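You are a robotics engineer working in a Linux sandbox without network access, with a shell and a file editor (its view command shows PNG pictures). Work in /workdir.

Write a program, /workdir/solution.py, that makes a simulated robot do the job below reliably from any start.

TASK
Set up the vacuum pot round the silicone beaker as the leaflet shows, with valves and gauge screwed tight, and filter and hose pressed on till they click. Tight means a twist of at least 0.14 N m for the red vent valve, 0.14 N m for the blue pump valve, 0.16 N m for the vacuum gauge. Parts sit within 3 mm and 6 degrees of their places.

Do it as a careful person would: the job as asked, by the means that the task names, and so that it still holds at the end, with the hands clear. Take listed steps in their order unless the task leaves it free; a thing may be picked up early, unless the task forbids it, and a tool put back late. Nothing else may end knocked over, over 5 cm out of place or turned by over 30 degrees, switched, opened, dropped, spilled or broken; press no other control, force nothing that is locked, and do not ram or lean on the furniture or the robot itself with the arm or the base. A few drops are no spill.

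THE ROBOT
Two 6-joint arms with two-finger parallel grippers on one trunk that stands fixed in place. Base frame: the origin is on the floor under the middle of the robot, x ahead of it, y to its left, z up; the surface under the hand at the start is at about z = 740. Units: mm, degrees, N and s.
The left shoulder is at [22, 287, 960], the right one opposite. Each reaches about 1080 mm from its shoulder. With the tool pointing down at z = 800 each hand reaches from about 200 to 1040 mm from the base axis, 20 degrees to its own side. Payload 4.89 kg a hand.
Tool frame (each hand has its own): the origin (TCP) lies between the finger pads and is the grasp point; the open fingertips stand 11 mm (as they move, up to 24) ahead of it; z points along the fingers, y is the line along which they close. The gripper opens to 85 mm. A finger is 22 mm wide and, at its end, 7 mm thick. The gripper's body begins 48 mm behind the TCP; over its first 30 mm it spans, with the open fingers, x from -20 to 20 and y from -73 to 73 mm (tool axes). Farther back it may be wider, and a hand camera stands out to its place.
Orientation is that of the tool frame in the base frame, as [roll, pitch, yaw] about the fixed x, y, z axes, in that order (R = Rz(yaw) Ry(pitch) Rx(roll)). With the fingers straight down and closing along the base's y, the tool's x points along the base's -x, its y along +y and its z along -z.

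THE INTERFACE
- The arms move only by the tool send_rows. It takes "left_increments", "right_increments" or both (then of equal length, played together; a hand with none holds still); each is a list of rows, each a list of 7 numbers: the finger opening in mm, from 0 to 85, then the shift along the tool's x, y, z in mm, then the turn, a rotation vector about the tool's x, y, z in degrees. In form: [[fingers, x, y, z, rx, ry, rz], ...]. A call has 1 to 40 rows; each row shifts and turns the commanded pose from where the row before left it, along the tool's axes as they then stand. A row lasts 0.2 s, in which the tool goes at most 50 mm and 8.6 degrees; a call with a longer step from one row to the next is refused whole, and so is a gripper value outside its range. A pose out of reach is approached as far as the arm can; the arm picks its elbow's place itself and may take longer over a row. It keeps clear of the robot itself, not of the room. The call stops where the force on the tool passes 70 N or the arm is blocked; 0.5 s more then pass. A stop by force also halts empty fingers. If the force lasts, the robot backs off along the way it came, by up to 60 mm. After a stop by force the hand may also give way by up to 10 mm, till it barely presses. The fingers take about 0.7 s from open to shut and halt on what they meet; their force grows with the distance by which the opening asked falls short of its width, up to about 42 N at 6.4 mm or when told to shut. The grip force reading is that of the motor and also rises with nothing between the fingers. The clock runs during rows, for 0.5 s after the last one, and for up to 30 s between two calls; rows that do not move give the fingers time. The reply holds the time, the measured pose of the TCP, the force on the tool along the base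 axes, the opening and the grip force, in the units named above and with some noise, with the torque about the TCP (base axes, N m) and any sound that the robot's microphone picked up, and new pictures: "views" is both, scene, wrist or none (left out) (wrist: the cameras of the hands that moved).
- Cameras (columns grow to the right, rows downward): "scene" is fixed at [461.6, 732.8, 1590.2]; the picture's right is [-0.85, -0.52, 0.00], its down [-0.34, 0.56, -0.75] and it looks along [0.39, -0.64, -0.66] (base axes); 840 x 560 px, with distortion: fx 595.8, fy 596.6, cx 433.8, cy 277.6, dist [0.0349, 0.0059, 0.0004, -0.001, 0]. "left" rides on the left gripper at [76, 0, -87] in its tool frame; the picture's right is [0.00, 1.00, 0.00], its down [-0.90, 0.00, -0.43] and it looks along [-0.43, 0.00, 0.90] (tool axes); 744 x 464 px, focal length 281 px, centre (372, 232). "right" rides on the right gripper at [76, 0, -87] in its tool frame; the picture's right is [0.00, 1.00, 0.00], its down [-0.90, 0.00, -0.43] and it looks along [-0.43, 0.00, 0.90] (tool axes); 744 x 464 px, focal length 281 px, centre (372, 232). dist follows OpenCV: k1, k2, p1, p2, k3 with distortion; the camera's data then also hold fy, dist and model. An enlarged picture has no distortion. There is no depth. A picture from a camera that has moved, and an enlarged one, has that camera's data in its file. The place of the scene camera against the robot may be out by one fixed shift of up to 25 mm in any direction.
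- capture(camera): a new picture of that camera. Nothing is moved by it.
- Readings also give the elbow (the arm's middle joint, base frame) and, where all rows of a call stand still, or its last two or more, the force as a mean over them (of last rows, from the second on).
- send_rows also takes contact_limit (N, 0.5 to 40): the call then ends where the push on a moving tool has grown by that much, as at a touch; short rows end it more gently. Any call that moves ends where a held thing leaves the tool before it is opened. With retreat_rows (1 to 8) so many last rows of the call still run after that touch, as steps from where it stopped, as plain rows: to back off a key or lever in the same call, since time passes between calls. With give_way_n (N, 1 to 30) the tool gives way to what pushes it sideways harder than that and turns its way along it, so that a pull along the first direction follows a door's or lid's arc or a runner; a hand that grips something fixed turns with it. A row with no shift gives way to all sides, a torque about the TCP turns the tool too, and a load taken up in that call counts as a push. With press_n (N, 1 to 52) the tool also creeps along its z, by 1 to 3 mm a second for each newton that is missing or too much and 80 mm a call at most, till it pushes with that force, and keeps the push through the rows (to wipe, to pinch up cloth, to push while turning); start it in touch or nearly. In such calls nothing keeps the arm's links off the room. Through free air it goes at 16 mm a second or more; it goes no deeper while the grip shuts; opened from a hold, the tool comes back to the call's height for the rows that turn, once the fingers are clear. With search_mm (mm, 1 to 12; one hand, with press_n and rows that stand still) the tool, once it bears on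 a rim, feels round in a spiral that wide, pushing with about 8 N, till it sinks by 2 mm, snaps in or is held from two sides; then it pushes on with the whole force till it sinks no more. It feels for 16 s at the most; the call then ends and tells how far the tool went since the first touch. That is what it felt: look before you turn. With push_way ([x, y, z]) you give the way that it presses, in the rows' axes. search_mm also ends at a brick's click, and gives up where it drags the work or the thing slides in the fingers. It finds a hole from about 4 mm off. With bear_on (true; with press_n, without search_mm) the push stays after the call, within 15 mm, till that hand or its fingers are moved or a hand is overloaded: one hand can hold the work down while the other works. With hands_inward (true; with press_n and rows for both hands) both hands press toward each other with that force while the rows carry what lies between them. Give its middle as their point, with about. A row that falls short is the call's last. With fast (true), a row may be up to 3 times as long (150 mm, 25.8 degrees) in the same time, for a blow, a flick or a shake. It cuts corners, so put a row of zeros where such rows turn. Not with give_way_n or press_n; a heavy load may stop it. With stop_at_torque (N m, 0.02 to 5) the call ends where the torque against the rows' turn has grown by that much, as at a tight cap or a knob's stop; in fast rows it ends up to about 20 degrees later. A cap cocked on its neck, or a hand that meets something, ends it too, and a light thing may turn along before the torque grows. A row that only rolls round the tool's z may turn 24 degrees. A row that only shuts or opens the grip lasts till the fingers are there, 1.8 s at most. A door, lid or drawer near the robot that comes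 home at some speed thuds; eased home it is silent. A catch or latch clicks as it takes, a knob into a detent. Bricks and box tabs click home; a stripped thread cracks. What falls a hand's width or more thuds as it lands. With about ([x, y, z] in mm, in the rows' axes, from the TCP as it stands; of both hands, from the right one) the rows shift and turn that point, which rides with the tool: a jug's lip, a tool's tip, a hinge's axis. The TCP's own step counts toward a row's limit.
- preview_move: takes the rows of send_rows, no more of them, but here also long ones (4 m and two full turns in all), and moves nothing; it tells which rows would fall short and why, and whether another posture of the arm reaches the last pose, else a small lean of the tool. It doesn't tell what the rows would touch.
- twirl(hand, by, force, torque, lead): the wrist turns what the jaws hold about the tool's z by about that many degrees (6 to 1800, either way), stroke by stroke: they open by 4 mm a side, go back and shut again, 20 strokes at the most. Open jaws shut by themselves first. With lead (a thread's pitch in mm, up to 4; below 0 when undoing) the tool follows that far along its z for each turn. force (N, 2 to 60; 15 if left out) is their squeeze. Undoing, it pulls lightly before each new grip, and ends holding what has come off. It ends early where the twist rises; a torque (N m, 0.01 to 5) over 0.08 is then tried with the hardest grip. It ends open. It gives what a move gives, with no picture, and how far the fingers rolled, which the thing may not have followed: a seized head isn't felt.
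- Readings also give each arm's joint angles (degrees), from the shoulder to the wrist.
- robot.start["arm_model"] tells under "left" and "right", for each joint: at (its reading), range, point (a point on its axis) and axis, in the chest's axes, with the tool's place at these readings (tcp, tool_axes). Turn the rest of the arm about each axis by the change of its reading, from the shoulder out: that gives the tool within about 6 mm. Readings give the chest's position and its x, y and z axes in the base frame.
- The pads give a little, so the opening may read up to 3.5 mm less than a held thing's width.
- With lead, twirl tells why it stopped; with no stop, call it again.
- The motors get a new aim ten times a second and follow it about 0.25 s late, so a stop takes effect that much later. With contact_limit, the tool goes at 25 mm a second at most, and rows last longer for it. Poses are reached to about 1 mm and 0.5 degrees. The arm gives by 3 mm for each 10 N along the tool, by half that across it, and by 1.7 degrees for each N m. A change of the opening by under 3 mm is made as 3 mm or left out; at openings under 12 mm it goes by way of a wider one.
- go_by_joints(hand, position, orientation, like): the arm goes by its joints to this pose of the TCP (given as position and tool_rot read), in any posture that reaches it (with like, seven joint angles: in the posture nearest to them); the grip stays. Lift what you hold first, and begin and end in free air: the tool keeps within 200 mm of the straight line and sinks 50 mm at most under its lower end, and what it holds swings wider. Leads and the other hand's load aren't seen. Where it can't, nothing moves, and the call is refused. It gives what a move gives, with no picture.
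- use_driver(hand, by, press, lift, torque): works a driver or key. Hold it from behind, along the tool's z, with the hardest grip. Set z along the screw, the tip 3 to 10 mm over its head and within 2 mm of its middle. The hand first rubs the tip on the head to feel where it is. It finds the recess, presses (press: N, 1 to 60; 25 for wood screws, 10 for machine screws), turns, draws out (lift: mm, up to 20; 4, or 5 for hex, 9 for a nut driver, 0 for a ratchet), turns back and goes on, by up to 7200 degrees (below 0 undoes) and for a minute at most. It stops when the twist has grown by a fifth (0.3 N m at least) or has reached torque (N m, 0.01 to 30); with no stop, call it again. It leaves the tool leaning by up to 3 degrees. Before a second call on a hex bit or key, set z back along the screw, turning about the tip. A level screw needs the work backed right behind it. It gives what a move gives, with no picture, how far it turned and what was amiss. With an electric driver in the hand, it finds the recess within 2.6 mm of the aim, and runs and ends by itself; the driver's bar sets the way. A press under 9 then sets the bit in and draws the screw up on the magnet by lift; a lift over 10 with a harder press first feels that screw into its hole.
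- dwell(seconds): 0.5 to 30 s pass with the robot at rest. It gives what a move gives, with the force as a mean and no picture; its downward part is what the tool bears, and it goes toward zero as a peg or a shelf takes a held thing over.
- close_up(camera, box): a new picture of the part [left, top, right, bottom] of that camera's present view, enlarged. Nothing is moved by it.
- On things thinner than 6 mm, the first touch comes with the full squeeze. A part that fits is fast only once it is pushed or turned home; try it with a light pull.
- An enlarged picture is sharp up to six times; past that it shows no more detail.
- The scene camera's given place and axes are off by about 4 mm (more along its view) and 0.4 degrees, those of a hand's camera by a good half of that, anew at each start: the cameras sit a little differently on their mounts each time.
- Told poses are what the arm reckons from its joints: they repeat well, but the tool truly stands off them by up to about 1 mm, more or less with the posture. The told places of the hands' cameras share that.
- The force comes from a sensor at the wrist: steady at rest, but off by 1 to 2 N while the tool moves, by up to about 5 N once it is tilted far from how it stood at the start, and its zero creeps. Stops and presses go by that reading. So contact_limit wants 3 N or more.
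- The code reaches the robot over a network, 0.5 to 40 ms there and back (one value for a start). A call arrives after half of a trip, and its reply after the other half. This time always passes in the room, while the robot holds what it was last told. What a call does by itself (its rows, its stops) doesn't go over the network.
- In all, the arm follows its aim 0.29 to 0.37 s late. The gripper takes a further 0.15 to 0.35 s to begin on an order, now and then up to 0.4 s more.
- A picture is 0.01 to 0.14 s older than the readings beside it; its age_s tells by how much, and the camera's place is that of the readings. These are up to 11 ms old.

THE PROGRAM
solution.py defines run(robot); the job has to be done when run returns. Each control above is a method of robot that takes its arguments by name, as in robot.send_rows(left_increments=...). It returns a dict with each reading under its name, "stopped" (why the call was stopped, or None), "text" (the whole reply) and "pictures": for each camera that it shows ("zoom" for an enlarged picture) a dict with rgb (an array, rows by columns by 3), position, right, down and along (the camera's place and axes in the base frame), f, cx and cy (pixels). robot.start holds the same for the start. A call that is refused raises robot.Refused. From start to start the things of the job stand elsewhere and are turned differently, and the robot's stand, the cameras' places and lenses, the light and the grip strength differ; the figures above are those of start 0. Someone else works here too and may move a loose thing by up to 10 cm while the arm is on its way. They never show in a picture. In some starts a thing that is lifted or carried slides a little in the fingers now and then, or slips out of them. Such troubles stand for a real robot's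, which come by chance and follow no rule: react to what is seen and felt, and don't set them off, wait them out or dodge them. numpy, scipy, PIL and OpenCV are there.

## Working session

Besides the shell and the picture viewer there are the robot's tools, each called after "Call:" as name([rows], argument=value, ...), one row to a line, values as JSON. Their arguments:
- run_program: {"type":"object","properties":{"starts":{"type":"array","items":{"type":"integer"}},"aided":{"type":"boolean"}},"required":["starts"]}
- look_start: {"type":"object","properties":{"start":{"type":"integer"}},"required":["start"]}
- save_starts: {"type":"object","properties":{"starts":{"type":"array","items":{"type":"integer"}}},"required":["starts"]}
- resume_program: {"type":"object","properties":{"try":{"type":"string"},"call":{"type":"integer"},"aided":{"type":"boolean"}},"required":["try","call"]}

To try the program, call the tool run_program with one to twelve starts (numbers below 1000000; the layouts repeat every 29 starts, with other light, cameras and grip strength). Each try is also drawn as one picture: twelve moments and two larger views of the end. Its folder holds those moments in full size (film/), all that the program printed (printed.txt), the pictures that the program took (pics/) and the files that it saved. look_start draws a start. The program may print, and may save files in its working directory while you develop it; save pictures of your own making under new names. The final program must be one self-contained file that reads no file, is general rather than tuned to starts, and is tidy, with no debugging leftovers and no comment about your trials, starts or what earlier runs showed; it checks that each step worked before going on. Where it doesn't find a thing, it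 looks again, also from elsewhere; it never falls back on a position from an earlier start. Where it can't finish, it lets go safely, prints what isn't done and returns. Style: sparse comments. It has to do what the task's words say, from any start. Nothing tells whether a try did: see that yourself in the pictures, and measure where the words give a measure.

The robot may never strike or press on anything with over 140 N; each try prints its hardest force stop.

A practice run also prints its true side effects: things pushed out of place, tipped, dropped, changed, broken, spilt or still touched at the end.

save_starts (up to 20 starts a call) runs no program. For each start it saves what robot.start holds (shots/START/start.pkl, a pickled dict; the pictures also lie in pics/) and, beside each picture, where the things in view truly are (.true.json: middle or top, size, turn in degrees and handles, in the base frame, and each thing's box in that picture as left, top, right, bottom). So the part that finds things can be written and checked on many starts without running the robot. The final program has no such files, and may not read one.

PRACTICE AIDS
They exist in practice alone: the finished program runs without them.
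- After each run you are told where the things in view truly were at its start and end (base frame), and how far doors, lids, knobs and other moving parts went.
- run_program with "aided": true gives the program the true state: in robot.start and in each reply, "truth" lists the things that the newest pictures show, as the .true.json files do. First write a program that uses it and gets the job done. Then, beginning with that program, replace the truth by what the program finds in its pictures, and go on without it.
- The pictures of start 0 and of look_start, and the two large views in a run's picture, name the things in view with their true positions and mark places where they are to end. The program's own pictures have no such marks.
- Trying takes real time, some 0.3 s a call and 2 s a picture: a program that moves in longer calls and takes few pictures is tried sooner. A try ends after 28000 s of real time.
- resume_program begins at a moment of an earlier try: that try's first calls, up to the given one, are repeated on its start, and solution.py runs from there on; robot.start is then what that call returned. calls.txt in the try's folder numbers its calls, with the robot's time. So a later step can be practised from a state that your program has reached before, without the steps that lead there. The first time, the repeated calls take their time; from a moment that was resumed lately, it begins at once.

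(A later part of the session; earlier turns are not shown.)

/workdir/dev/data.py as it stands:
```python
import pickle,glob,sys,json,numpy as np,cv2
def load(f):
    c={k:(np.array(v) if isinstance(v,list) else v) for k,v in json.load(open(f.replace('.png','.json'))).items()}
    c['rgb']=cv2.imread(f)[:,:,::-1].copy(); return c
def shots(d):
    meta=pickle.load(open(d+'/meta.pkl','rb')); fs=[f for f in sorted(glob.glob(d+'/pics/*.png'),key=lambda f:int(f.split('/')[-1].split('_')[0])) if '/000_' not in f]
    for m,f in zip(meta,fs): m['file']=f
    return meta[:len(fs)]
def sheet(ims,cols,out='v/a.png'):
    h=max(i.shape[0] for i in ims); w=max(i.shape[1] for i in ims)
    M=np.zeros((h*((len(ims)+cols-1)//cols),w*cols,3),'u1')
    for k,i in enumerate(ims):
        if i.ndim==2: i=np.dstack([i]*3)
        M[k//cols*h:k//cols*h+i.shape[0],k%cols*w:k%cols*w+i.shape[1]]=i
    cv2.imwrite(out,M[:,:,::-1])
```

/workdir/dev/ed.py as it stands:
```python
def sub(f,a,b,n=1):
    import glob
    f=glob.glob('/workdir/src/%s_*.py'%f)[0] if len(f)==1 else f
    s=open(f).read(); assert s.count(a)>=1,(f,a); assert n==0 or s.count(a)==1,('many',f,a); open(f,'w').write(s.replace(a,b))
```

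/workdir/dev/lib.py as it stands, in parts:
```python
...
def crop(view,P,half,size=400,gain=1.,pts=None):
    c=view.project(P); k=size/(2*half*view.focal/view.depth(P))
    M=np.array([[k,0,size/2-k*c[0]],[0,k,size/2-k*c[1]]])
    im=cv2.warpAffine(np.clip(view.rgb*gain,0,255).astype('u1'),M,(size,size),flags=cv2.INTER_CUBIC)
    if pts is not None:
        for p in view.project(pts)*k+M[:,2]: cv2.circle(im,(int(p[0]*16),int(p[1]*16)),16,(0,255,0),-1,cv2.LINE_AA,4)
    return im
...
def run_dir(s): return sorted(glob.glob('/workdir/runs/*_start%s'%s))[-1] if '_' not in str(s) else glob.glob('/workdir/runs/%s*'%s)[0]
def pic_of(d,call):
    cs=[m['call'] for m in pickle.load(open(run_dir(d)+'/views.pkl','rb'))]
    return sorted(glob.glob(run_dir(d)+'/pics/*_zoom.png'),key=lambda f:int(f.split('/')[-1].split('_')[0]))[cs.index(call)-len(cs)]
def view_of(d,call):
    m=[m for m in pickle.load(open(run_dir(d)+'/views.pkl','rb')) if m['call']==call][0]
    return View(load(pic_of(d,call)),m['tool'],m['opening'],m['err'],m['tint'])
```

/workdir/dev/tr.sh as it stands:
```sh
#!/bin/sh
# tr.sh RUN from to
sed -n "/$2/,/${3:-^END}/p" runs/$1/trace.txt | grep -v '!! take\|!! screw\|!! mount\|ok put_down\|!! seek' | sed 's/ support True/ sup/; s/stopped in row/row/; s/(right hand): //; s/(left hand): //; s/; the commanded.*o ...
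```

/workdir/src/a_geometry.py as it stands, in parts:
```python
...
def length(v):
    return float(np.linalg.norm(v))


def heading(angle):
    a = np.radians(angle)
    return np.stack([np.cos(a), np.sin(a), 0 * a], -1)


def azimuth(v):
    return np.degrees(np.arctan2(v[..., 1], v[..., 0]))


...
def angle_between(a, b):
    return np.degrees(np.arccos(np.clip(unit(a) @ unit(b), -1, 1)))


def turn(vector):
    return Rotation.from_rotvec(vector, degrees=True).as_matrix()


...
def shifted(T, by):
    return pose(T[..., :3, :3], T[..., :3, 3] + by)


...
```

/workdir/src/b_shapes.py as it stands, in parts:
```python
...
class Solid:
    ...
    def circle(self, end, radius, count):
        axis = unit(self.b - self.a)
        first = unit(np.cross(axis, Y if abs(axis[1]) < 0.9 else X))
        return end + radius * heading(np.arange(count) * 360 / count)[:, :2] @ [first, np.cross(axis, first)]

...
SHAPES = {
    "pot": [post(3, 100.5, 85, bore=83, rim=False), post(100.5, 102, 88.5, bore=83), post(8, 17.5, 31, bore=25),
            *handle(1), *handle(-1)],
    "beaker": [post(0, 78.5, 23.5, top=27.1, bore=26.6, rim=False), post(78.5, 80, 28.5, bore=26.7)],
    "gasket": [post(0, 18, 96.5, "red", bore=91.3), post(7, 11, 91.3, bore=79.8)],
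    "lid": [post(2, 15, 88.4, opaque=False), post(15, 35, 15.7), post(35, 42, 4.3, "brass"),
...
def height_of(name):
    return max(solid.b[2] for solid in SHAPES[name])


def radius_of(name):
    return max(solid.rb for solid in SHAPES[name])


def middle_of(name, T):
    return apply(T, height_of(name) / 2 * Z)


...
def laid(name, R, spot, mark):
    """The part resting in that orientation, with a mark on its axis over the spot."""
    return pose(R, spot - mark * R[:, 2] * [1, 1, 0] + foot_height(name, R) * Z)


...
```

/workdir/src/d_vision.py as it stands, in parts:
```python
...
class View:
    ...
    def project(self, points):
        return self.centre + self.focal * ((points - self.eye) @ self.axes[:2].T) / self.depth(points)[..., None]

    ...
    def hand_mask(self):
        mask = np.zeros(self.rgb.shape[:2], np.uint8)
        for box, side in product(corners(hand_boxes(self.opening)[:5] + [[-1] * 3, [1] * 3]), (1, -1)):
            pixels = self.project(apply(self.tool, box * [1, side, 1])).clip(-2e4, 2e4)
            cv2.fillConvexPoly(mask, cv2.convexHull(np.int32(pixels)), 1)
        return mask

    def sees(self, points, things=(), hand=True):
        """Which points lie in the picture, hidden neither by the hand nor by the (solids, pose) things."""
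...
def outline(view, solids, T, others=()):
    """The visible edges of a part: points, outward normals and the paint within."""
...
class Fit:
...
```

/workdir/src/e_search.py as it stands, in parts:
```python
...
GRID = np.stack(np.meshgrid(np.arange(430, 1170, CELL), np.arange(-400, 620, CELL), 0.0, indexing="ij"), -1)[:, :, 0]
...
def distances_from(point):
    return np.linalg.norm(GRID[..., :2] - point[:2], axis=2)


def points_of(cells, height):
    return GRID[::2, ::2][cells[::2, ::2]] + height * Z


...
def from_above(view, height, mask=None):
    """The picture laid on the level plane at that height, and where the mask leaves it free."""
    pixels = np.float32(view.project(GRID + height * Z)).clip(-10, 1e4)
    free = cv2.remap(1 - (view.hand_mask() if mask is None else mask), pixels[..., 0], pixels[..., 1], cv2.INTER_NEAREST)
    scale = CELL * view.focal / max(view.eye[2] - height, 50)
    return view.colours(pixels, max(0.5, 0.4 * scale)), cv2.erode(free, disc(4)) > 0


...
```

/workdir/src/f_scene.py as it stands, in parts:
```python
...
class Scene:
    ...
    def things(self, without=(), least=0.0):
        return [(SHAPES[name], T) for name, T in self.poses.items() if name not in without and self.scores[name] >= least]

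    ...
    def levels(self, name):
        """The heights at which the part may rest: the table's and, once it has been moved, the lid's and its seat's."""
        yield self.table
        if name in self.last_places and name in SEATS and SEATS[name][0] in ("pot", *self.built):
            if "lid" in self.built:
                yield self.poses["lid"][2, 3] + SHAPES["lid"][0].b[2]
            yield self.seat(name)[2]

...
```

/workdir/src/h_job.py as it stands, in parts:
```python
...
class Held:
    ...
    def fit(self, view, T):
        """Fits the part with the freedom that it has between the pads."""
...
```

Call:
run_program(starts=[153,154,155,156,157,158,159,160,161,162,163,164], aided=true)

```text
start 153: the program ran to its end; ended at 167 s after 111 calls; force stops 0; side effects: none; picture: runs/042_start153/film.png
truly, at the start (base frame, mm): vacuum pot middle [812.0, 23.0, 929.0], turned -89.0 degrees; silicone beaker middle [611.0, -84.0, 918.0], turned -145.0 degrees; rubber gasket middle [927.0, 279.0, 887.0], turned -89.0 degrees; acrylic lid middle [707.0, 328.0, 899.0], turned -101.0 degrees; red vent valve middle [666.0, 157.0, 891.0], turned -99.0 degrees; blue pump valve middle [977.0, -171.0, 891.0], turned -138.0 degrees; vacuum gauge middle [670.0, 11.0, 897.0], turned 84.0 degrees; air filter middle [764.0, -223.0, 887.0], turned -88.0 degrees; blue hose coupler middle [780.0, -148.0, 887.0], turned -152.0 degrees; gauge block middle [855.0, -170.0, 885.0], turned -90.0 degrees
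truly, at the end (base frame, mm): vacuum pot middle [812.0, 23.0, 929.0], turned -89.0 degrees; silicone beaker middle [811.0, 22.0, 926.0], turned -146.0 degrees; rubber gasket middle [842.0, 86.0, 957.0], turned -76.0 degrees; acrylic lid middle [707.0, 328.0, 899.0], turned -101.0 degrees; red vent valve middle [666.0, 157.0, 891.0], turned -99.0 degrees; blue pump valve middle [977.0, -171.0, 891.0], turned -138.0 degrees; vacuum gauge middle [670.0, 11.0, 897.0], turned 84.0 degrees; air filter middle [764.0, -223.0, 887.0], turned -88.0 degrees; blue hose coupler middle [780.0, -148.0, 887.0], turned -152.0 degrees
Stopped, as test over. Not done: gasket, lid, red valve, blue valve, gauge, filter, coupler.

start 154: the program ran to its end; ended at 231 s after 130 calls; force stops 0; side effects: none; picture: runs/042_start154/film.png
truly, at the start (base frame, mm): vacuum pot middle [775.0, 30.0, 929.0], turned -90.0 degrees; silicone beaker middle [641.0, -236.0, 918.0], turned 56.0 degrees; rubber gasket middle [935.0, 277.0, 887.0], turned -87.0 degrees; acrylic lid middle [688.0, 327.0, 899.0], turned 116.0 degrees; red vent valve middle [786.0, -186.0, 891.0], turned -151.0 degrees; blue pump valve middle [654.0, -43.0, 891.0], turned -99.0 degrees; vacuum gauge middle [716.0, -134.0, 897.0], turned -67.0 degrees; air filter middle [775.0, -117.0, 887.0], turned 101.0 degrees; blue hose coupler middle [753.0, -252.0, 887.0], turned 61.0 degrees
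truly, at the end (base frame, mm): vacuum pot middle [775.0, 30.0, 929.0], turned -90.0 degrees; silicone beaker middle [774.0, 30.0, 926.0], turned 56.0 degrees; rubber gasket middle [775.0, 30.0, 982.0], turned -87.0 degrees; acrylic lid middle [776.0, 30.0, 1005.0], turned -89.0 degrees; red vent valve middle [786.0, -186.0, 891.0], turned -151.0 degrees; blue pump valve middle [654.0, -43.0, 891.0], turned -99.0 degrees; vacuum gauge middle [716.0, -134.0, 897.0], turned -67.0 degrees; air filter middle [775.0, -117.0, 887.0], turned 101.0 degrees; blue hose coupler middle [753.0, -252.0, 887.0], turned 61.0 degrees
Stopped, as test over. Not done: lid, red valve, blue valve, gauge, filter, coupler.

start 155: the program ran to its end; ended at 205 s after 137 calls; force stops 0; side effects: none; picture: runs/042_start155/film.png
truly, at the start (base frame, mm): vacuum pot middle [687.0, 171.0, 929.0], turned 71.0 degrees; silicone beaker middle [999.0, -142.0, 918.0], turned 154.0 degrees; rubber gasket middle [930.0, 324.0, 887.0], turned -86.0 degrees; acrylic lid middle [704.0, 437.0, 899.0], turned 86.0 degrees; red vent valve middle [688.0, -221.0, 891.0], turned -48.0 degrees; blue pump valve middle [861.0, 32.0, 892.0], turned -130.0 degrees; vacuum gauge middle [711.0, -55.0, 897.0], turned 149.0 degrees; air filter middle [634.0, -42.0, 887.0], turned -172.0 degrees; blue hose coupler middle [877.0, -203.0, 887.0], turned -46.0 degrees
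truly, at the end (base frame, mm): vacuum pot middle [687.0, 171.0, 929.0], turned 71.0 degrees; silicone beaker middle [686.0, 171.0, 926.0], turned 168.0 degrees; rubber gasket middle [687.0, 170.0, 982.0], turned -90.0 degrees; acrylic lid middle [694.0, 257.0, 1012.0], turned -109.0 degrees; red vent valve middle [688.0, -221.0, 891.0], turned -48.0 degrees; blue pump valve middle [861.0, 32.0, 892.0], turned -130.0 degrees; vacuum gauge middle [711.0, -55.0, 897.0], turned 149.0 degrees; air filter middle [634.0, -42.0, 887.0], turned -172.0 degrees; blue hose coupler middle [877.0, -203.0, 887.0], turned -46.0 degrees
Stopped, as test over. Not done: lid, red valve, blue valve, gauge, filter, coupler.

start 156: the program ran to its end; ended at 232 s after 144 calls; force stops 0; side effects: none; picture: runs/042_start156/film.png
truly, at the start (base frame, mm): vacuum pot middle [670.0, 39.0, 929.0], turned 95.0 degrees; silicone beaker middle [666.0, -156.0, 918.0], turned 73.0 degrees; rubber gasket middle [890.0, 270.0, 887.0], turned -90.0 degrees; acrylic lid middle [642.0, 311.0, 899.0], turned 130.0 degrees; red vent valve middle [815.0, -259.0, 891.0], turned -173.0 degrees; blue pump valve middle [586.0, -250.0, 891.0], turned -177.0 degrees; vacuum gauge middle [933.0, -110.0, 897.0], turned -99.0 degrees; air filter middle [909.0, 11.0, 887.0], turned 92.0 degrees; blue hose coupler middle [890.0, -243.0, 887.0], turned 130.0 degrees; gauge block middle [805.0, -170.0, 885.0], turned -90.0 degrees
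truly, at the end (base frame, mm): vacuum pot middle [670.0, 39.0, 929.0], turned 95.0 degrees; silicone beaker middle [670.0, 39.0, 926.0], turned 73.0 degrees; rubber gasket middle [671.0, 38.0, 982.0], turned -89.0 degrees; acrylic lid middle [673.0, 38.0, 1005.0], turned -85.0 degrees; red vent valve middle [815.0, -259.0, 891.0], turned -173.0 degrees; blue pump valve middle [586.0, -250.0, 891.0], turned -177.0 degrees; vacuum gauge middle [933.0, -110.0, 897.0], turned -99.0 degrees; air filter middle [909.0, 11.0, 887.0], turned 92.0 degrees; blue hose coupler middle [890.0, -243.0, 887.0], turned 130.0 degrees
Stopped, as test over. Not done: lid, red valve, blue valve, gauge, filter, coupler.

start 157: the program ran to its end; ended at 152 s after 141 calls; force stops 0; side effects: none; picture: runs/042_start157/film.png
truly, at the start (base frame, mm): vacuum pot middle [807.0, 85.0, 929.0], turned 91.0 degrees; silicone beaker middle [661.0, -118.0, 918.0], turned 179.0 degrees; rubber gasket middle [940.0, 320.0, 887.0], turned -90.0 degrees; acrylic lid middle [696.0, 366.0, 899.0], turned -60.0 degrees; red vent valve middle [635.0, -211.0, 891.0], turned -160.0 degrees; blue pump valve middle [661.0, 21.0, 891.0], turned 121.0 degrees; vacuum gauge middle [755.0, -156.0, 897.0], turned -170.0 degrees; air filter middle [927.0, -163.0, 887.0], turned 70.0 degrees; blue hose coupler middle [962.0, -83.0, 888.0], turned 97.0 degrees
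truly, at the end (base frame, mm): vacuum pot middle [807.0, 85.0, 929.0], turned 91.0 degrees; silicone beaker middle [759.0, -46.0, 904.0], turned 122.0 degrees; rubber gasket middle [940.0, 320.0, 887.0], turned -90.0 degrees; acrylic lid middle [696.0, 366.0, 899.0], turned -60.0 degrees; red vent valve middle [635.0, -211.0, 891.0], turned -160.0 degrees; blue pump valve middle [661.0, 21.0, 891.0], turned 121.0 degrees; vacuum gauge middle [755.0, -156.0, 897.0], turned -170.0 degrees; air filter middle [927.0, -163.0, 887.0], turned 70.0 degrees; blue hose coupler middle [962.0, -83.0, 888.0], turned 97.0 degrees
beaker: the left arm stopped: stopped in row 9 (left hand): the held thing left the tool; the commanded pose is now the measured one
beaker: no way to take the beaker
beaker: no way to take the beaker
beaker: no way to take the beaker
beaker: no way to take the beaker
beaker: no way to take the beaker
beaker: no way to take the beaker
Stopped, as no way to take the beaker. Not done: beaker, gasket, lid, red valve, blue valve, gauge, filter, coupler.

start 158: the program ran to its end; ended at 231 s after 144 calls; force stops 0; side effects: none; picture: runs/042_start158/film.png
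truly, at the start (base frame, mm): vacuum pot middle [724.0, 61.0, 929.0], turned -89.0 degrees; silicone beaker middle [630.0, -121.0, 918.0], turned -165.0 degrees; rubber gasket middle [876.0, 363.0, 887.0], turned -83.0 degrees; acrylic lid middle [649.0, 302.0, 899.0], turned 87.0 degrees; red vent valve middle [724.0, -183.0, 891.0], turned -43.0 degrees; blue pump valve middle [568.0, 148.0, 891.0], turned 22.0 degrees; vacuum gauge middle [923.0, -190.0, 897.0], turned 137.0 degrees; air filter middle [559.0, -186.0, 887.0], turned -20.0 degrees; blue hose coupler middle [618.0, -199.0, 888.0], turned -21.0 degrees
truly, at the end (base frame, mm): vacuum pot middle [724.0, 61.0, 929.0], turned -89.0 degrees; silicone beaker middle [723.0, 60.0, 926.0], turned -165.0 degrees; rubber gasket middle [751.0, 131.0, 955.0], turned -72.0 degrees; acrylic lid middle [649.0, 302.0, 899.0], turned 87.0 degrees; red vent valve middle [724.0, -183.0, 891.0], turned -43.0 degrees; blue pump valve middle [568.0, 148.0, 891.0], turned 22.0 degrees; vacuum gauge middle [923.0, -190.0, 897.0], turned 137.0 degrees; air filter middle [559.0, -186.0, 887.0], turned -20.0 degrees; blue hose coupler middle [618.0, -199.0, 888.0], turned -21.0 degrees
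Stopped, as test over. Not done: gasket, lid, red valve, blue valve, gauge, filter, coupler.

start 159: the program ran to its end; ended at 207 s after 134 calls; force stops 0; side effects: none; picture: runs/042_start159/film.png
truly, at the start (base frame, mm): vacuum pot middle [725.0, 80.0, 929.0], turned -90.0 degrees; silicone beaker middle [709.0, -118.0, 918.0], turned -6.0 degrees; rubber gasket middle [890.0, 320.0, 887.0], turned -90.0 degrees; acrylic lid middle [663.0, 351.0, 899.0], turned 1.0 degrees; red vent valve middle [557.0, -168.0, 891.0], turned 120.0 degrees; blue pump valve middle [555.0, -220.0, 891.0], turned -36.0 degrees; vacuum gauge middle [899.0, -93.0, 897.0], turned 164.0 degrees; air filter middle [709.0, -194.0, 887.0], turned -113.0 degrees; blue hose coupler middle [597.0, 4.0, 887.0], turned -41.0 degrees
truly, at the end (base frame, mm): vacuum pot middle [725.0, 80.0, 929.0], turned -90.0 degrees; silicone beaker middle [727.0, 80.0, 926.0], turned -6.0 degrees; rubber gasket middle [726.0, 79.0, 982.0], turned -90.0 degrees; acrylic lid middle [717.0, 123.0, 1012.0], turned -90.0 degrees; red vent valve middle [557.0, -168.0, 891.0], turned 120.0 degrees; blue pump valve middle [555.0, -220.0, 891.0], turned -36.0 degrees; vacuum gauge middle [899.0, -93.0, 897.0], turned 164.0 degrees; air filter middle [709.0, -194.0, 887.0], turned -113.0 degrees; blue hose coupler middle [597.0, 4.0, 887.0], turned -41.0 degrees
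Stopped, as test over. Not done: lid, red valve, blue valve, gauge, filter, coupler.

start 160: the program ran to its end; ended at 196 s after 123 calls; force stops 0; side effects: none; picture: runs/042_start160/film.png
truly, at the start (base frame, mm): vacuum pot middle [745.0, 75.0, 929.0], turned -93.0 degrees; silicone beaker middle [692.0, -157.0, 918.0], turned -142.0 degrees; rubber gasket middle [890.0, 320.0, 887.0], turned -90.0 degrees; acrylic lid middle [656.0, 339.0, 899.0], turned -37.0 degrees; red vent valve middle [606.0, 158.0, 891.0], turned 6.0 degrees; blue pump valve middle [607.0, 29.0, 891.0], turned 74.0 degrees; vacuum gauge middle [894.0, -180.0, 897.0], turned 115.0 degrees; air filter middle [581.0, -156.0, 887.0], turned -95.0 degrees; blue hose coupler middle [959.0, -44.0, 887.0], turned -40.0 degrees; gauge block middle [805.0, -120.0, 885.0], turned -90.0 degrees; long mould wall middle [756.0, -380.0, 777.0], turned 0.0 degrees; notched mould wall middle [756.0, -430.0, 777.0], turned 0.0 degrees
truly, at the end (base frame, mm): vacuum pot middle [745.0, 75.0, 929.0], turned -93.0 degrees; silicone beaker middle [746.0, 75.0, 926.0], turned -142.0 degrees; rubber gasket middle [745.0, 74.0, 982.0], turned -88.0 degrees; acrylic lid middle [727.0, 129.0, 1012.0], turned -93.0 degrees; red vent valve middle [606.0, 158.0, 891.0], turned 6.0 degrees; blue pump valve middle [607.0, 29.0, 891.0], turned 74.0 degrees; vacuum gauge middle [894.0, -180.0, 897.0], turned 115.0 degrees; air filter middle [581.0, -156.0, 887.0], turned -95.0 degrees; blue hose coupler middle [959.0, -44.0, 887.0], turned -40.0 degrees
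Stopped, as test over. Not done: lid, red valve, blue valve, gauge, filter, coupler.

start 161: the program ran to its end; ended at 146 s after 98 calls; force stops 0; side effects: none; picture: runs/042_start161/film.png
truly, at the start (base frame, mm): vacuum pot middle [718.0, 181.0, 929.0], turned -93.0 degrees; silicone beaker middle [639.0, 9.0, 918.0], turned 10.0 degrees; rubber gasket middle [936.0, 389.0, 887.0], turned -89.0 degrees; acrylic lid middle [715.0, 424.0, 899.0], turned 98.0 degrees; red vent valve middle [713.0, 4.0, 891.0], turned 80.0 degrees; blue pump valve middle [758.0, -71.0, 891.0], turned -128.0 degrees; vacuum gauge middle [863.0, 81.0, 897.0], turned -139.0 degrees; air filter middle [758.0, -152.0, 887.0], turned 124.0 degrees; blue hose coupler middle [690.0, -137.0, 887.0], turned 102.0 degrees
truly, at the end (base frame, mm): vacuum pot middle [718.0, 181.0, 929.0], turned -93.0 degrees; silicone beaker middle [718.0, 181.0, 926.0], turned 10.0 degrees; rubber gasket middle [713.0, 167.0, 986.0], turned -100.0 degrees; acrylic lid middle [715.0, 424.0, 899.0], turned 98.0 degrees; red vent valve middle [713.0, 4.0, 891.0], turned 80.0 degrees; blue pump valve middle [758.0, -71.0, 891.0], turned -128.0 degrees; vacuum gauge middle [863.0, 81.0, 897.0], turned -139.0 degrees; air filter middle [758.0, -152.0, 887.0], turned 124.0 degrees; blue hose coupler middle [690.0, -137.0, 887.0], turned 102.0 degrees
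Stopped, as test over. Not done: gasket, lid, red valve, blue valve, gauge, filter, coupler.

start 162: the program ran to its end; ended at 146 s after 104 calls; force stops 0; side effects: none; picture: runs/042_start162/film.png
truly, at the start (base frame, mm): vacuum pot middle [736.0, 67.0, 929.0], turned -95.0 degrees; silicone beaker middle [598.0, -140.0, 918.0], turned -132.0 degrees; rubber gasket middle [889.0, 336.0, 887.0], turned -90.0 degrees; acrylic lid middle [648.0, 367.0, 899.0], turned -154.0 degrees; red vent valve middle [797.0, -236.0, 891.0], turned -59.0 degrees; blue pump valve middle [599.0, 120.0, 891.0], turned -143.0 degrees; vacuum gauge middle [881.0, -204.0, 897.0], turned -104.0 degrees; air filter middle [680.0, -121.0, 887.0], turned -45.0 degrees; blue hose coupler middle [873.0, -79.0, 888.0], turned 9.0 degrees; gauge block middle [805.0, -120.0, 885.0], turned -89.0 degrees
truly, at the end (base frame, mm): vacuum pot middle [736.0, 67.0, 929.0], turned -95.0 degrees; silicone beaker middle [737.0, 67.0, 926.0], turned -132.0 degrees; rubber gasket middle [753.0, 133.0, 958.0], turned -77.0 degrees; acrylic lid middle [648.0, 367.0, 899.0], turned -154.0 degrees; red vent valve middle [797.0, -236.0, 891.0], turned -59.0 degrees; blue pump valve middle [599.0, 120.0, 891.0], turned -143.0 degrees; vacuum gauge middle [881.0, -204.0, 897.0], turned -104.0 degrees; air filter middle [680.0, -121.0, 887.0], turned -45.0 degrees; blue hose coupler middle [874.0, -82.0, 888.0], turned 8.0 degrees
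Stopped, as test over. Not done: gasket, lid, red valve, blue valve, gauge, filter, coupler.

start 163: the program ran to its end; ended at 162 s after 113 calls; force stops 0; side effects: none; picture: runs/042_start163/film.png
truly, at the start (base frame, mm): vacuum pot middle [737.0, 23.0, 929.0], turned -97.0 degrees; silicone beaker middle [804.0, -270.0, 918.0], turned -75.0 degrees; rubber gasket middle [890.0, 270.0, 887.0], turned -90.0 degrees; acrylic lid middle [645.0, 313.0, 899.0], turned 36.0 degrees; red vent valve middle [605.0, 92.0, 891.0], turned -88.0 degrees; blue pump valve middle [574.0, -265.0, 891.0], turned 176.0 degrees; vacuum gauge middle [711.0, -165.0, 897.0], turned -87.0 degrees; air filter middle [653.0, -219.0, 887.0], turned 115.0 degrees; blue hose coupler middle [582.0, -86.0, 888.0], turned -20.0 degrees; gauge block middle [805.0, -170.0, 885.0], turned -90.0 degrees
truly, at the end (base frame, mm): vacuum pot middle [737.0, 23.0, 929.0], turned -97.0 degrees; silicone beaker middle [736.0, 24.0, 926.0], turned -75.0 degrees; rubber gasket middle [770.0, 75.0, 960.0], turned -79.0 degrees; acrylic lid middle [645.0, 313.0, 899.0], turned 36.0 degrees; red vent valve middle [605.0, 92.0, 891.0], turned -88.0 degrees; blue pump valve middle [574.0, -265.0, 891.0], turned 176.0 degrees; vacuum gauge middle [711.0, -165.0, 897.0], turned -87.0 degrees; air filter middle [653.0, -219.0, 887.0], turned 115.0 degrees; blue hose coupler middle [582.0, -86.0, 888.0], turned -20.0 degrees
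Stopped, as test over. Not done: gasket, lid, red valve, blue valve, gauge, filter, coupler.

start 164: the program ran to its end; ended at 197 s after 135 calls; force stops 0; side effects: none; picture: runs/042_start164/film.png
truly, at the start (base frame, mm): vacuum pot middle [705.0, 84.0, 929.0], turned -93.0 degrees; silicone beaker middle [649.0, -98.0, 918.0], turned -41.0 degrees; rubber gasket middle [890.0, 320.0, 887.0], turned -90.0 degrees; acrylic lid middle [652.0, 403.0, 899.0], turned -35.0 degrees; red vent valve middle [795.0, -210.0, 891.0], turned 105.0 degrees; blue pump valve middle [739.0, -130.0, 891.0], turned 97.0 degrees; vacuum gauge middle [594.0, -200.0, 897.0], turned 124.0 degrees; air filter middle [666.0, -193.0, 887.0], turned 7.0 degrees; blue hose coupler middle [909.0, -175.0, 886.0], turned -61.0 degrees
truly, at the end (base frame, mm): vacuum pot middle [705.0, 84.0, 929.0], turned -93.0 degrees; silicone beaker middle [704.0, 85.0, 926.0], turned -41.0 degrees; rubber gasket middle [706.0, 82.0, 982.0], turned -91.0 degrees; acrylic lid middle [687.0, 215.0, 965.0], turned -106.0 degrees; red vent valve middle [795.0, -210.0, 891.0], turned 105.0 degrees; blue pump valve middle [739.0, -130.0, 891.0], turned 97.0 degrees; vacuum gauge middle [594.0, -200.0, 897.0], turned 124.0 degrees; air filter middle [666.0, -193.0, 887.0], turned 7.0 degrees; blue hose coupler middle [909.0, -175.0, 886.0], turned -61.0 degrees
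Stopped, as test over. Not done: lid, red valve, blue valve, gauge, filter, coupler.
```

```bash
cd /workdir && grep -h "name" runs/042*/trace.txt | cut -c1-200 | sed "s/'size[^]]*],//"; dev/tr.sh 042_start157 "PLAN beaker" | head -9; python - <<'EOF'
import sys; sys.path.insert(0,'dev')
from lib import *
ims=[]
for f in sorted(glob.glob('runs/04[12]*/drop.pkl')):
    d=f.split('/')[1]; name,calls,t=pickle.load(open(f,'rb')); v=view_of(d,calls[0]+1)
    im=crop(v,np.array(t['centre']),130,300); cv2.putText(im,d[4:]+' t%d'%t['tilt'],(3,15),0,.5,(255,255,0)); ims.append(im)
d='042_start157'; v=view_of(d,[m['call'] for m in pickle.load(open(run_dir(d)+'/views.pkl','rb')) if view_of(d,m['call']).focal<300][-1]); ims.append(crop(v,np.array([759,-46,904.]),130,300))
cv2.imwrite('v/a.png',np.vstack([np.hstack(ims[i:i+5]) for i in range(0,20,5)])[...,::-1])
EOF
```

```text
[109 163] {'name': 'rubber gasket', 'centre': [842.0, 86.0, 957.0],  'yaw': -76.0, 'tilt': 49, 'foot_top_z': [851.0, 1062.0]}
[128 227] {'name': 'acrylic lid', 'centre': [776.0, 30.0, 1005.0],  'yaw': -89.0, 'tilt': 0, 'foot_top_z': [984.0, 1027.0]}
[135 201] {'name': 'acrylic lid', 'centre': [694.0, 257.0, 1012.0],  'yaw': -109.0, 'tilt': 0, 'foot_top_z': [991.0, 1034.0]}
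[142 229] {'name': 'acrylic lid', 'centre': [673.0, 38.0, 1005.0],  'yaw': -85.0, 'tilt': 0, 'foot_top_z': [984.0, 1027.0]}
[142 227] {'name': 'rubber gasket', 'centre': [751.0, 131.0, 955.0],  'yaw': -72.0, 'tilt': 47, 'foot_top_z': [851.0, 1059.0]}
[132 203] {'name': 'acrylic lid', 'centre': [717.0, 123.0, 1012.0],  'yaw': -90.0, 'tilt': 0, 'foot_top_z': [991.0, 1034.0]}
[121 192] {'name': 'acrylic lid', 'centre': [727.0, 129.0, 1012.0],  'yaw': -93.0, 'tilt': 0, 'foot_top_z': [991.0, 1034.0]}
[96 143] {'name': 'rubber gasket', 'centre': [713.0, 167.0, 986.0],  'yaw': -100.0, 'tilt': 5, 'foot_top_z': [966.0, 1005.0]}
[102 142] {'name': 'rubber gasket', 'centre': [753.0, 133.0, 958.0],  'yaw': -77.0, 'tilt': 49, 'foot_top_z': [858.0, 1058.0]}
[111 159] {'name': 'rubber gasket', 'centre': [770.0, 75.0, 960.0],  'yaw': -79.0, 'tilt': 53, 'foot_top_z': [849.0, 1072.0]}
[133 193] {'name': 'acrylic lid', 'centre': [687.0, 215.0, 965.0],  'yaw': -106.0, 'tilt': 63, 'foot_top_z': [862.0, 1068.0]}
[44 44] PLAN beaker left 0.8 w 55 72 pick lean 0 tw 105 hi place lean 0 tw 105 hi yaw 0
[49 59] locate 0.65 0.65 by [-0.2 -1.4 1.5] beaker [ 660.9 -118.3 879.4] yaw 0 TRUE [661, -118] 878.0 y179 t0
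[53 67] took 0.60 shown 0.59 [0. 0.1 0.6] 0.2 w 54.3 beaker [ 661.7 -118.5 879.4] yaw 0 TRUE [662, -117] 908.0 y180 t0 F [ 0.5 -0.5 -0.8]
[54 70] > left ['row 9 the held thing left the tool] F [-0.1 0.1 0.5] w 49.2
[54 70] !! put_on the left arm stopped: row 9 the held thing left the tool; the commanded pose is now the measured one
[68 79] ok seek None
[80 86] ok review None
[80 86] !! bring no way to take the beaker
[80 86] !! put_on no way to take the beaker
```

View /workdir/v/a.png

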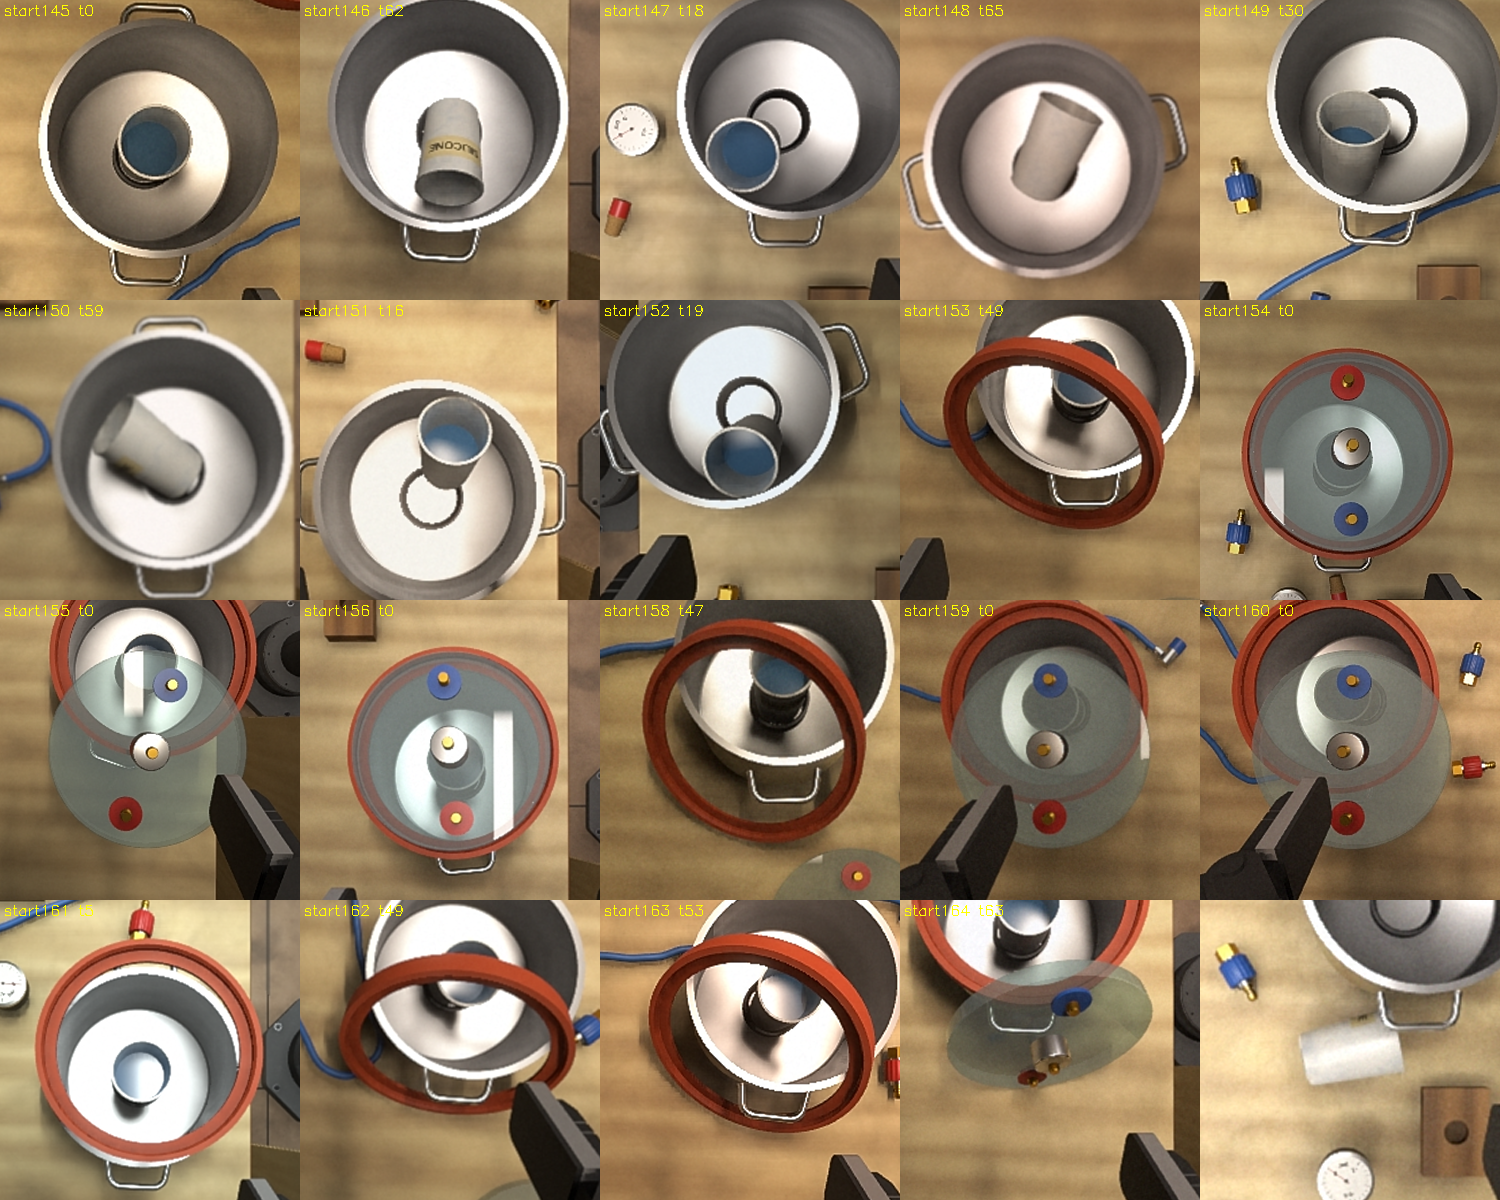

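```bash
cd /workdir && cp -r src /tmp/src_042 && python - <<'EOF'
import sys; sys.path.insert(0,'dev')
from ed import sub
sub('d','''def outline(view, solids, T, others=()):''','''def outline(view, solids, T, others=(), hand=True):''')
sub('d','''    seen = view.sees(points, [(solids, T), *others])
''','''    seen = view.sees(points, [(solids, T), *others], hand)
''')
sub('e','''def ring_map(view, radius, height):
    """How well a level circle round each cell follows the picture's edges."""
    rgb, seen = from_above(view, height)
    log = np.log(rgb + 15)
    slope = cv2.Sobel(log, -1, 0, 1) + 1j * cv2.Sobel(log, -1, 1, 0)
    doubled = (slope ** 2).sum(2)
    doubled *= seen / (abs(doubled) + 0.25)
''','''def edge_field(rgb, seen):
    """Edges as complex numbers of size up to 1, at twice the angle of their normal from the first axis."""
    log = np.log(rgb + 15)
    doubled = ((cv2.Sobel(log, -1, 0, 1) + 1j * cv2.Sobel(log, -1, 1, 0)) ** 2).sum(2)
    return doubled * seen / (abs(doubled) + 0.25)


def ring_map(view, radius, height):
    """How well a level circle round each cell follows the picture's edges."""
    rgb, seen = from_above(view, height)
    doubled = edge_field(rgb, seen)
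''')
sub('e','''def fit_resting(''','''def new_edges(view, things):
    """The picture's edge field as two channels, without the hand's edges and those of the things."""
    mask = view.hand_mask()
    for solids, T in things:
        for u, v in view.project(outline(view, solids, T)[0]):
            cv2.circle(mask, (round(u), round(v)), 1, 1, -1)
    field = edge_field(cv2.GaussianBlur(view.rgb, (0, 0), 0.6), 1 - mask)
    return cv2.GaussianBlur(np.float32(np.dstack([field.real, field.imag])), (0, 0), 1.2)


def tumbled_guesses(views, name, spots, things):
    """Poses at any tilt with the lowest point as high as one of the spots; those that follow the edges best come first."""
    fields, found = [new_edges(view, things) for view in views], []
    solids, centre = [solid for solid in SHAPES[name] if not solid.a[:2].any()], spots.mean(0)
    step, most = (7, 78) if radius_of(name) > 80 else (12, 100 if name == "beaker" else 181)
    for tilt in range(0, most, step):
        for towards in np.linspace(0, 360, 1 + int(360 * np.sin(np.radians(tilt)) / step), endpoint=False):
            T, match = laid(name, turn(tilt * heading(towards + 90)), centre, height_of(name) / 2), 0
            for view, field in zip(views, fields):
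                points, normals, _ = outline(view, solids, T, hand=False)
                chosen = np.linspace(0, len(points), min(len(points), 48), endpoint=False, dtype=int)
                u, v = np.moveaxis(np.float32(view.project(points[chosen] + (spots - centre)[:, None])), -1, 0)
                wanted = heading(2 * azimuth(normals[chosen, ::-1]))[:, :2]
                match += np.tensordot(cv2.remap(field, u, v, cv2.INTER_LINEAR), wanted) if len(chosen) else 0
            found.append(Fit(shifted(T, spots[np.argmax(match)] - centre), np.max(match)))
    return [fit.pose for fit in sorted(found, key=lambda fit: -fit.score)]


def fit_resting(''')
EOF
cat > dev/t_tumble.py <<'EOF'
from lib import *
for f in sorted(glob.glob('runs/0%s*/drop.pkl'%sys.argv[1])):
    d=f.split('/')[1]; name,calls,t=pickle.load(open(f,'rb'))
    S=Scene(); S.__dict__.update(pickle.load(open(run_dir(d)+'/scene_drop.pkl','rb')))
    views=[view_of(d,c) for c in calls[:3]]; t0=time.time()
    place=S.last_places[name]; pot=S.poses['pot'][:3,3]
    cells=np.zeros(GRID.shape[:2],bool); cells[::2,::2]=True
    spots=[]
    for level in S.levels(name):
        if level==S.table: spots.append(points_of((distances_from(place)<170)&(S.large==0),level))
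        else: spots+= [points_of(distances_from(pot)<100,level+k) for k in (0,8)]
    spots=np.vstack(spots)
    G=tumbled_guesses(views,name,spots,S.things())
    c=np.array(t['centre']); errs=[(length(middle_of(name,T)-c),angle_between(T[:3,2],Z)) for T in G[:30]]
    print(d,name,t['tilt'],len(spots),'%.0fs'%(time.time()-t0),' '.join('%.0f/%.0f'%e for e in errs[:8]),flush=True)
    pickle.dump(G,open('v/tumble_%s.pkl'%d,'wb'))
EOF
(python dev/t_tumble.py 41 > v/t41.txt 2>&1 &); python dev/t_tumble.py 42; cat v/t41.txt
```

```text
042_start153 gasket 49 9591 92s 2/49 5/49 8/42 2/49 8/42 8/56 9/42 19/35
042_start154 lid 0 9611 88s 7/0 9/7 9/7 9/7 9/7 9/7 9/7 9/7
042_start155 lid 0 9051 73s 2/0 2/7 2/7 3/7 2/7 2/7 2/7 2/7
042_start156 lid 0 9460 71s 3/0 9/7 9/7 9/7 9/7 9/7 9/7 9/7
042_start158 gasket 47 9617 43s 2/49 7/42 2/49 7/42 7/42 15/35 7/42 2/49
042_start159 lid 0 9620 42s 3/0 2/7 4/7 2/7 2/7 2/7 2/7 2/7
042_start160 lid 0 9602 42s 2/0 2/7 3/7 2/7 2/7 2/7 3/7 2/7
042_start161 gasket 5 9507 48s 5/0 7/7 9/7 10/7 9/7 9/7 7/7 7/7
042_start162 gasket 49 9595 39s 2/49 2/49 10/42 2/49 10/42 5/49 6/56 13/42
042_start163 gasket 53 9598 35s 4/49 4/56 9/49 7/56 5/49 12/42 147/70 8/63
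Still running in the background as job /tmp/bash_jobs.1000/39b0f593db44 (pid 9844).
```

```bash
cd /workdir && cat v/t41.txt; cat /tmp/bash_jobs.1000/39b0f593db44/stdout | tail -40; wc -l src/*
```

```text
041_start145 beaker 0 9611 38s 2/0 8/12 9/12 9/12 8/12 15/24 8/12 10/12
041_start146 beaker 62 9301 33s 3/60 13/72 11/84 6/60 20/84 39/72 7/96 36/72
041_start147 beaker 18 9616 39s 3/12 8/12 12/12 11/0 17/12 5/24 11/12 7/24
041_start148 beaker 65 9445 37s 4/72 7/60 3/96 2/84 12/84 14/72 13/60 4/96
041_start149 beaker 30 9604 41s 9/24 3/36 13/12 6/24 19/0 14/12 7/36 20/12
041_start150 beaker 59 9316 41s 3/60 50/72 6/60 4/72 5/72 50/72 51/72 11/48
041_start151 beaker 16 9336 41s 4/12 9/12 9/12 13/0 6/24 18/12 17/12 6/24
041_start152 beaker 19 9500 43s 7/12 11/0 3/24 7/12 8/24 16/12 13/12 18/12
042_start153 gasket 49 9591 92s 2/49 5/49 8/42 2/49 8/42 8/56 9/42 19/35
042_start154 lid 0 9611 88s 7/0 9/7 9/7 9/7 9/7 9/7 9/7 9/7
042_start155 lid 0 9051 73s 2/0 2/7 2/7 3/7 2/7 2/7 2/7 2/7
042_start156 lid 0 9460 71s 3/0 9/7 9/7 9/7 9/7 9/7 9/7 9/7
042_start158 gasket 47 9617 43s 2/49 7/42 2/49 7/42 7/42 15/35 7/42 2/49
042_start159 lid 0 9620 42s 3/0 2/7 4/7 2/7 2/7 2/7 2/7 2/7
042_start160 lid 0 9602 42s 2/0 2/7 3/7 2/7 2/7 2/7 3/7 2/7
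042_start161 gasket 5 9507 48s 5/0 7/7 9/7 10/7 9/7 9/7 7/7 7/7
042_start162 gasket 49 9595 39s 2/49 2/49 10/42 2/49 10/42 5/49 6/56 13/42
042_start163 gasket 53 9598 35s 4/49 4/56 9/49 7/56 5/49 12/42 147/70 8/63
042_start164 lid 63 9483 38s 1/63 1/63 141/28 4/56 147/21 147/21 140/28 4/56
041_start145 beaker 0 9611 38s 2/0 8/12 9/12 9/12 8/12 15/24 8/12 10/12
041_start146 beaker 62 9301 33s 3/60 13/72 11/84 6/60 20/84 39/72 7/96 36/72
041_start147 beaker 18 9616 39s 3/12 8/12 12/12 11/0 17/12 5/24 11/12 7/24
041_start148 beaker 65 9445 37s 4/72 7/60 3/96 2/84 12/84 14/72 13/60 4/96
041_start149 beaker 30 9604 41s 9/24 3/36 13/12 6/24 19/0 14/12 7/36 20/12
041_start150 beaker 59 9316 41s 3/60 50/72 6/60 4/72 5/72 50/72 51/72 11/48
041_start151 beaker 16 9336 41s 4/12 9/12 9/12 13/0 6/24 18/12 17/12 6/24
041_start152 beaker 19 9500 43s 7/12 11/0 3/24 7/12 8/24 16/12 13/12 18/12
  148 src/a_geometry.py
  132 src/b_shapes.py
  211 src/c_arm.py
  262 src/d_vision.py
  196 src/e_search.py
  129 src/f_scene.py
  257 src/g_plan.py
  550 src/h_job.py
 1885 total
```

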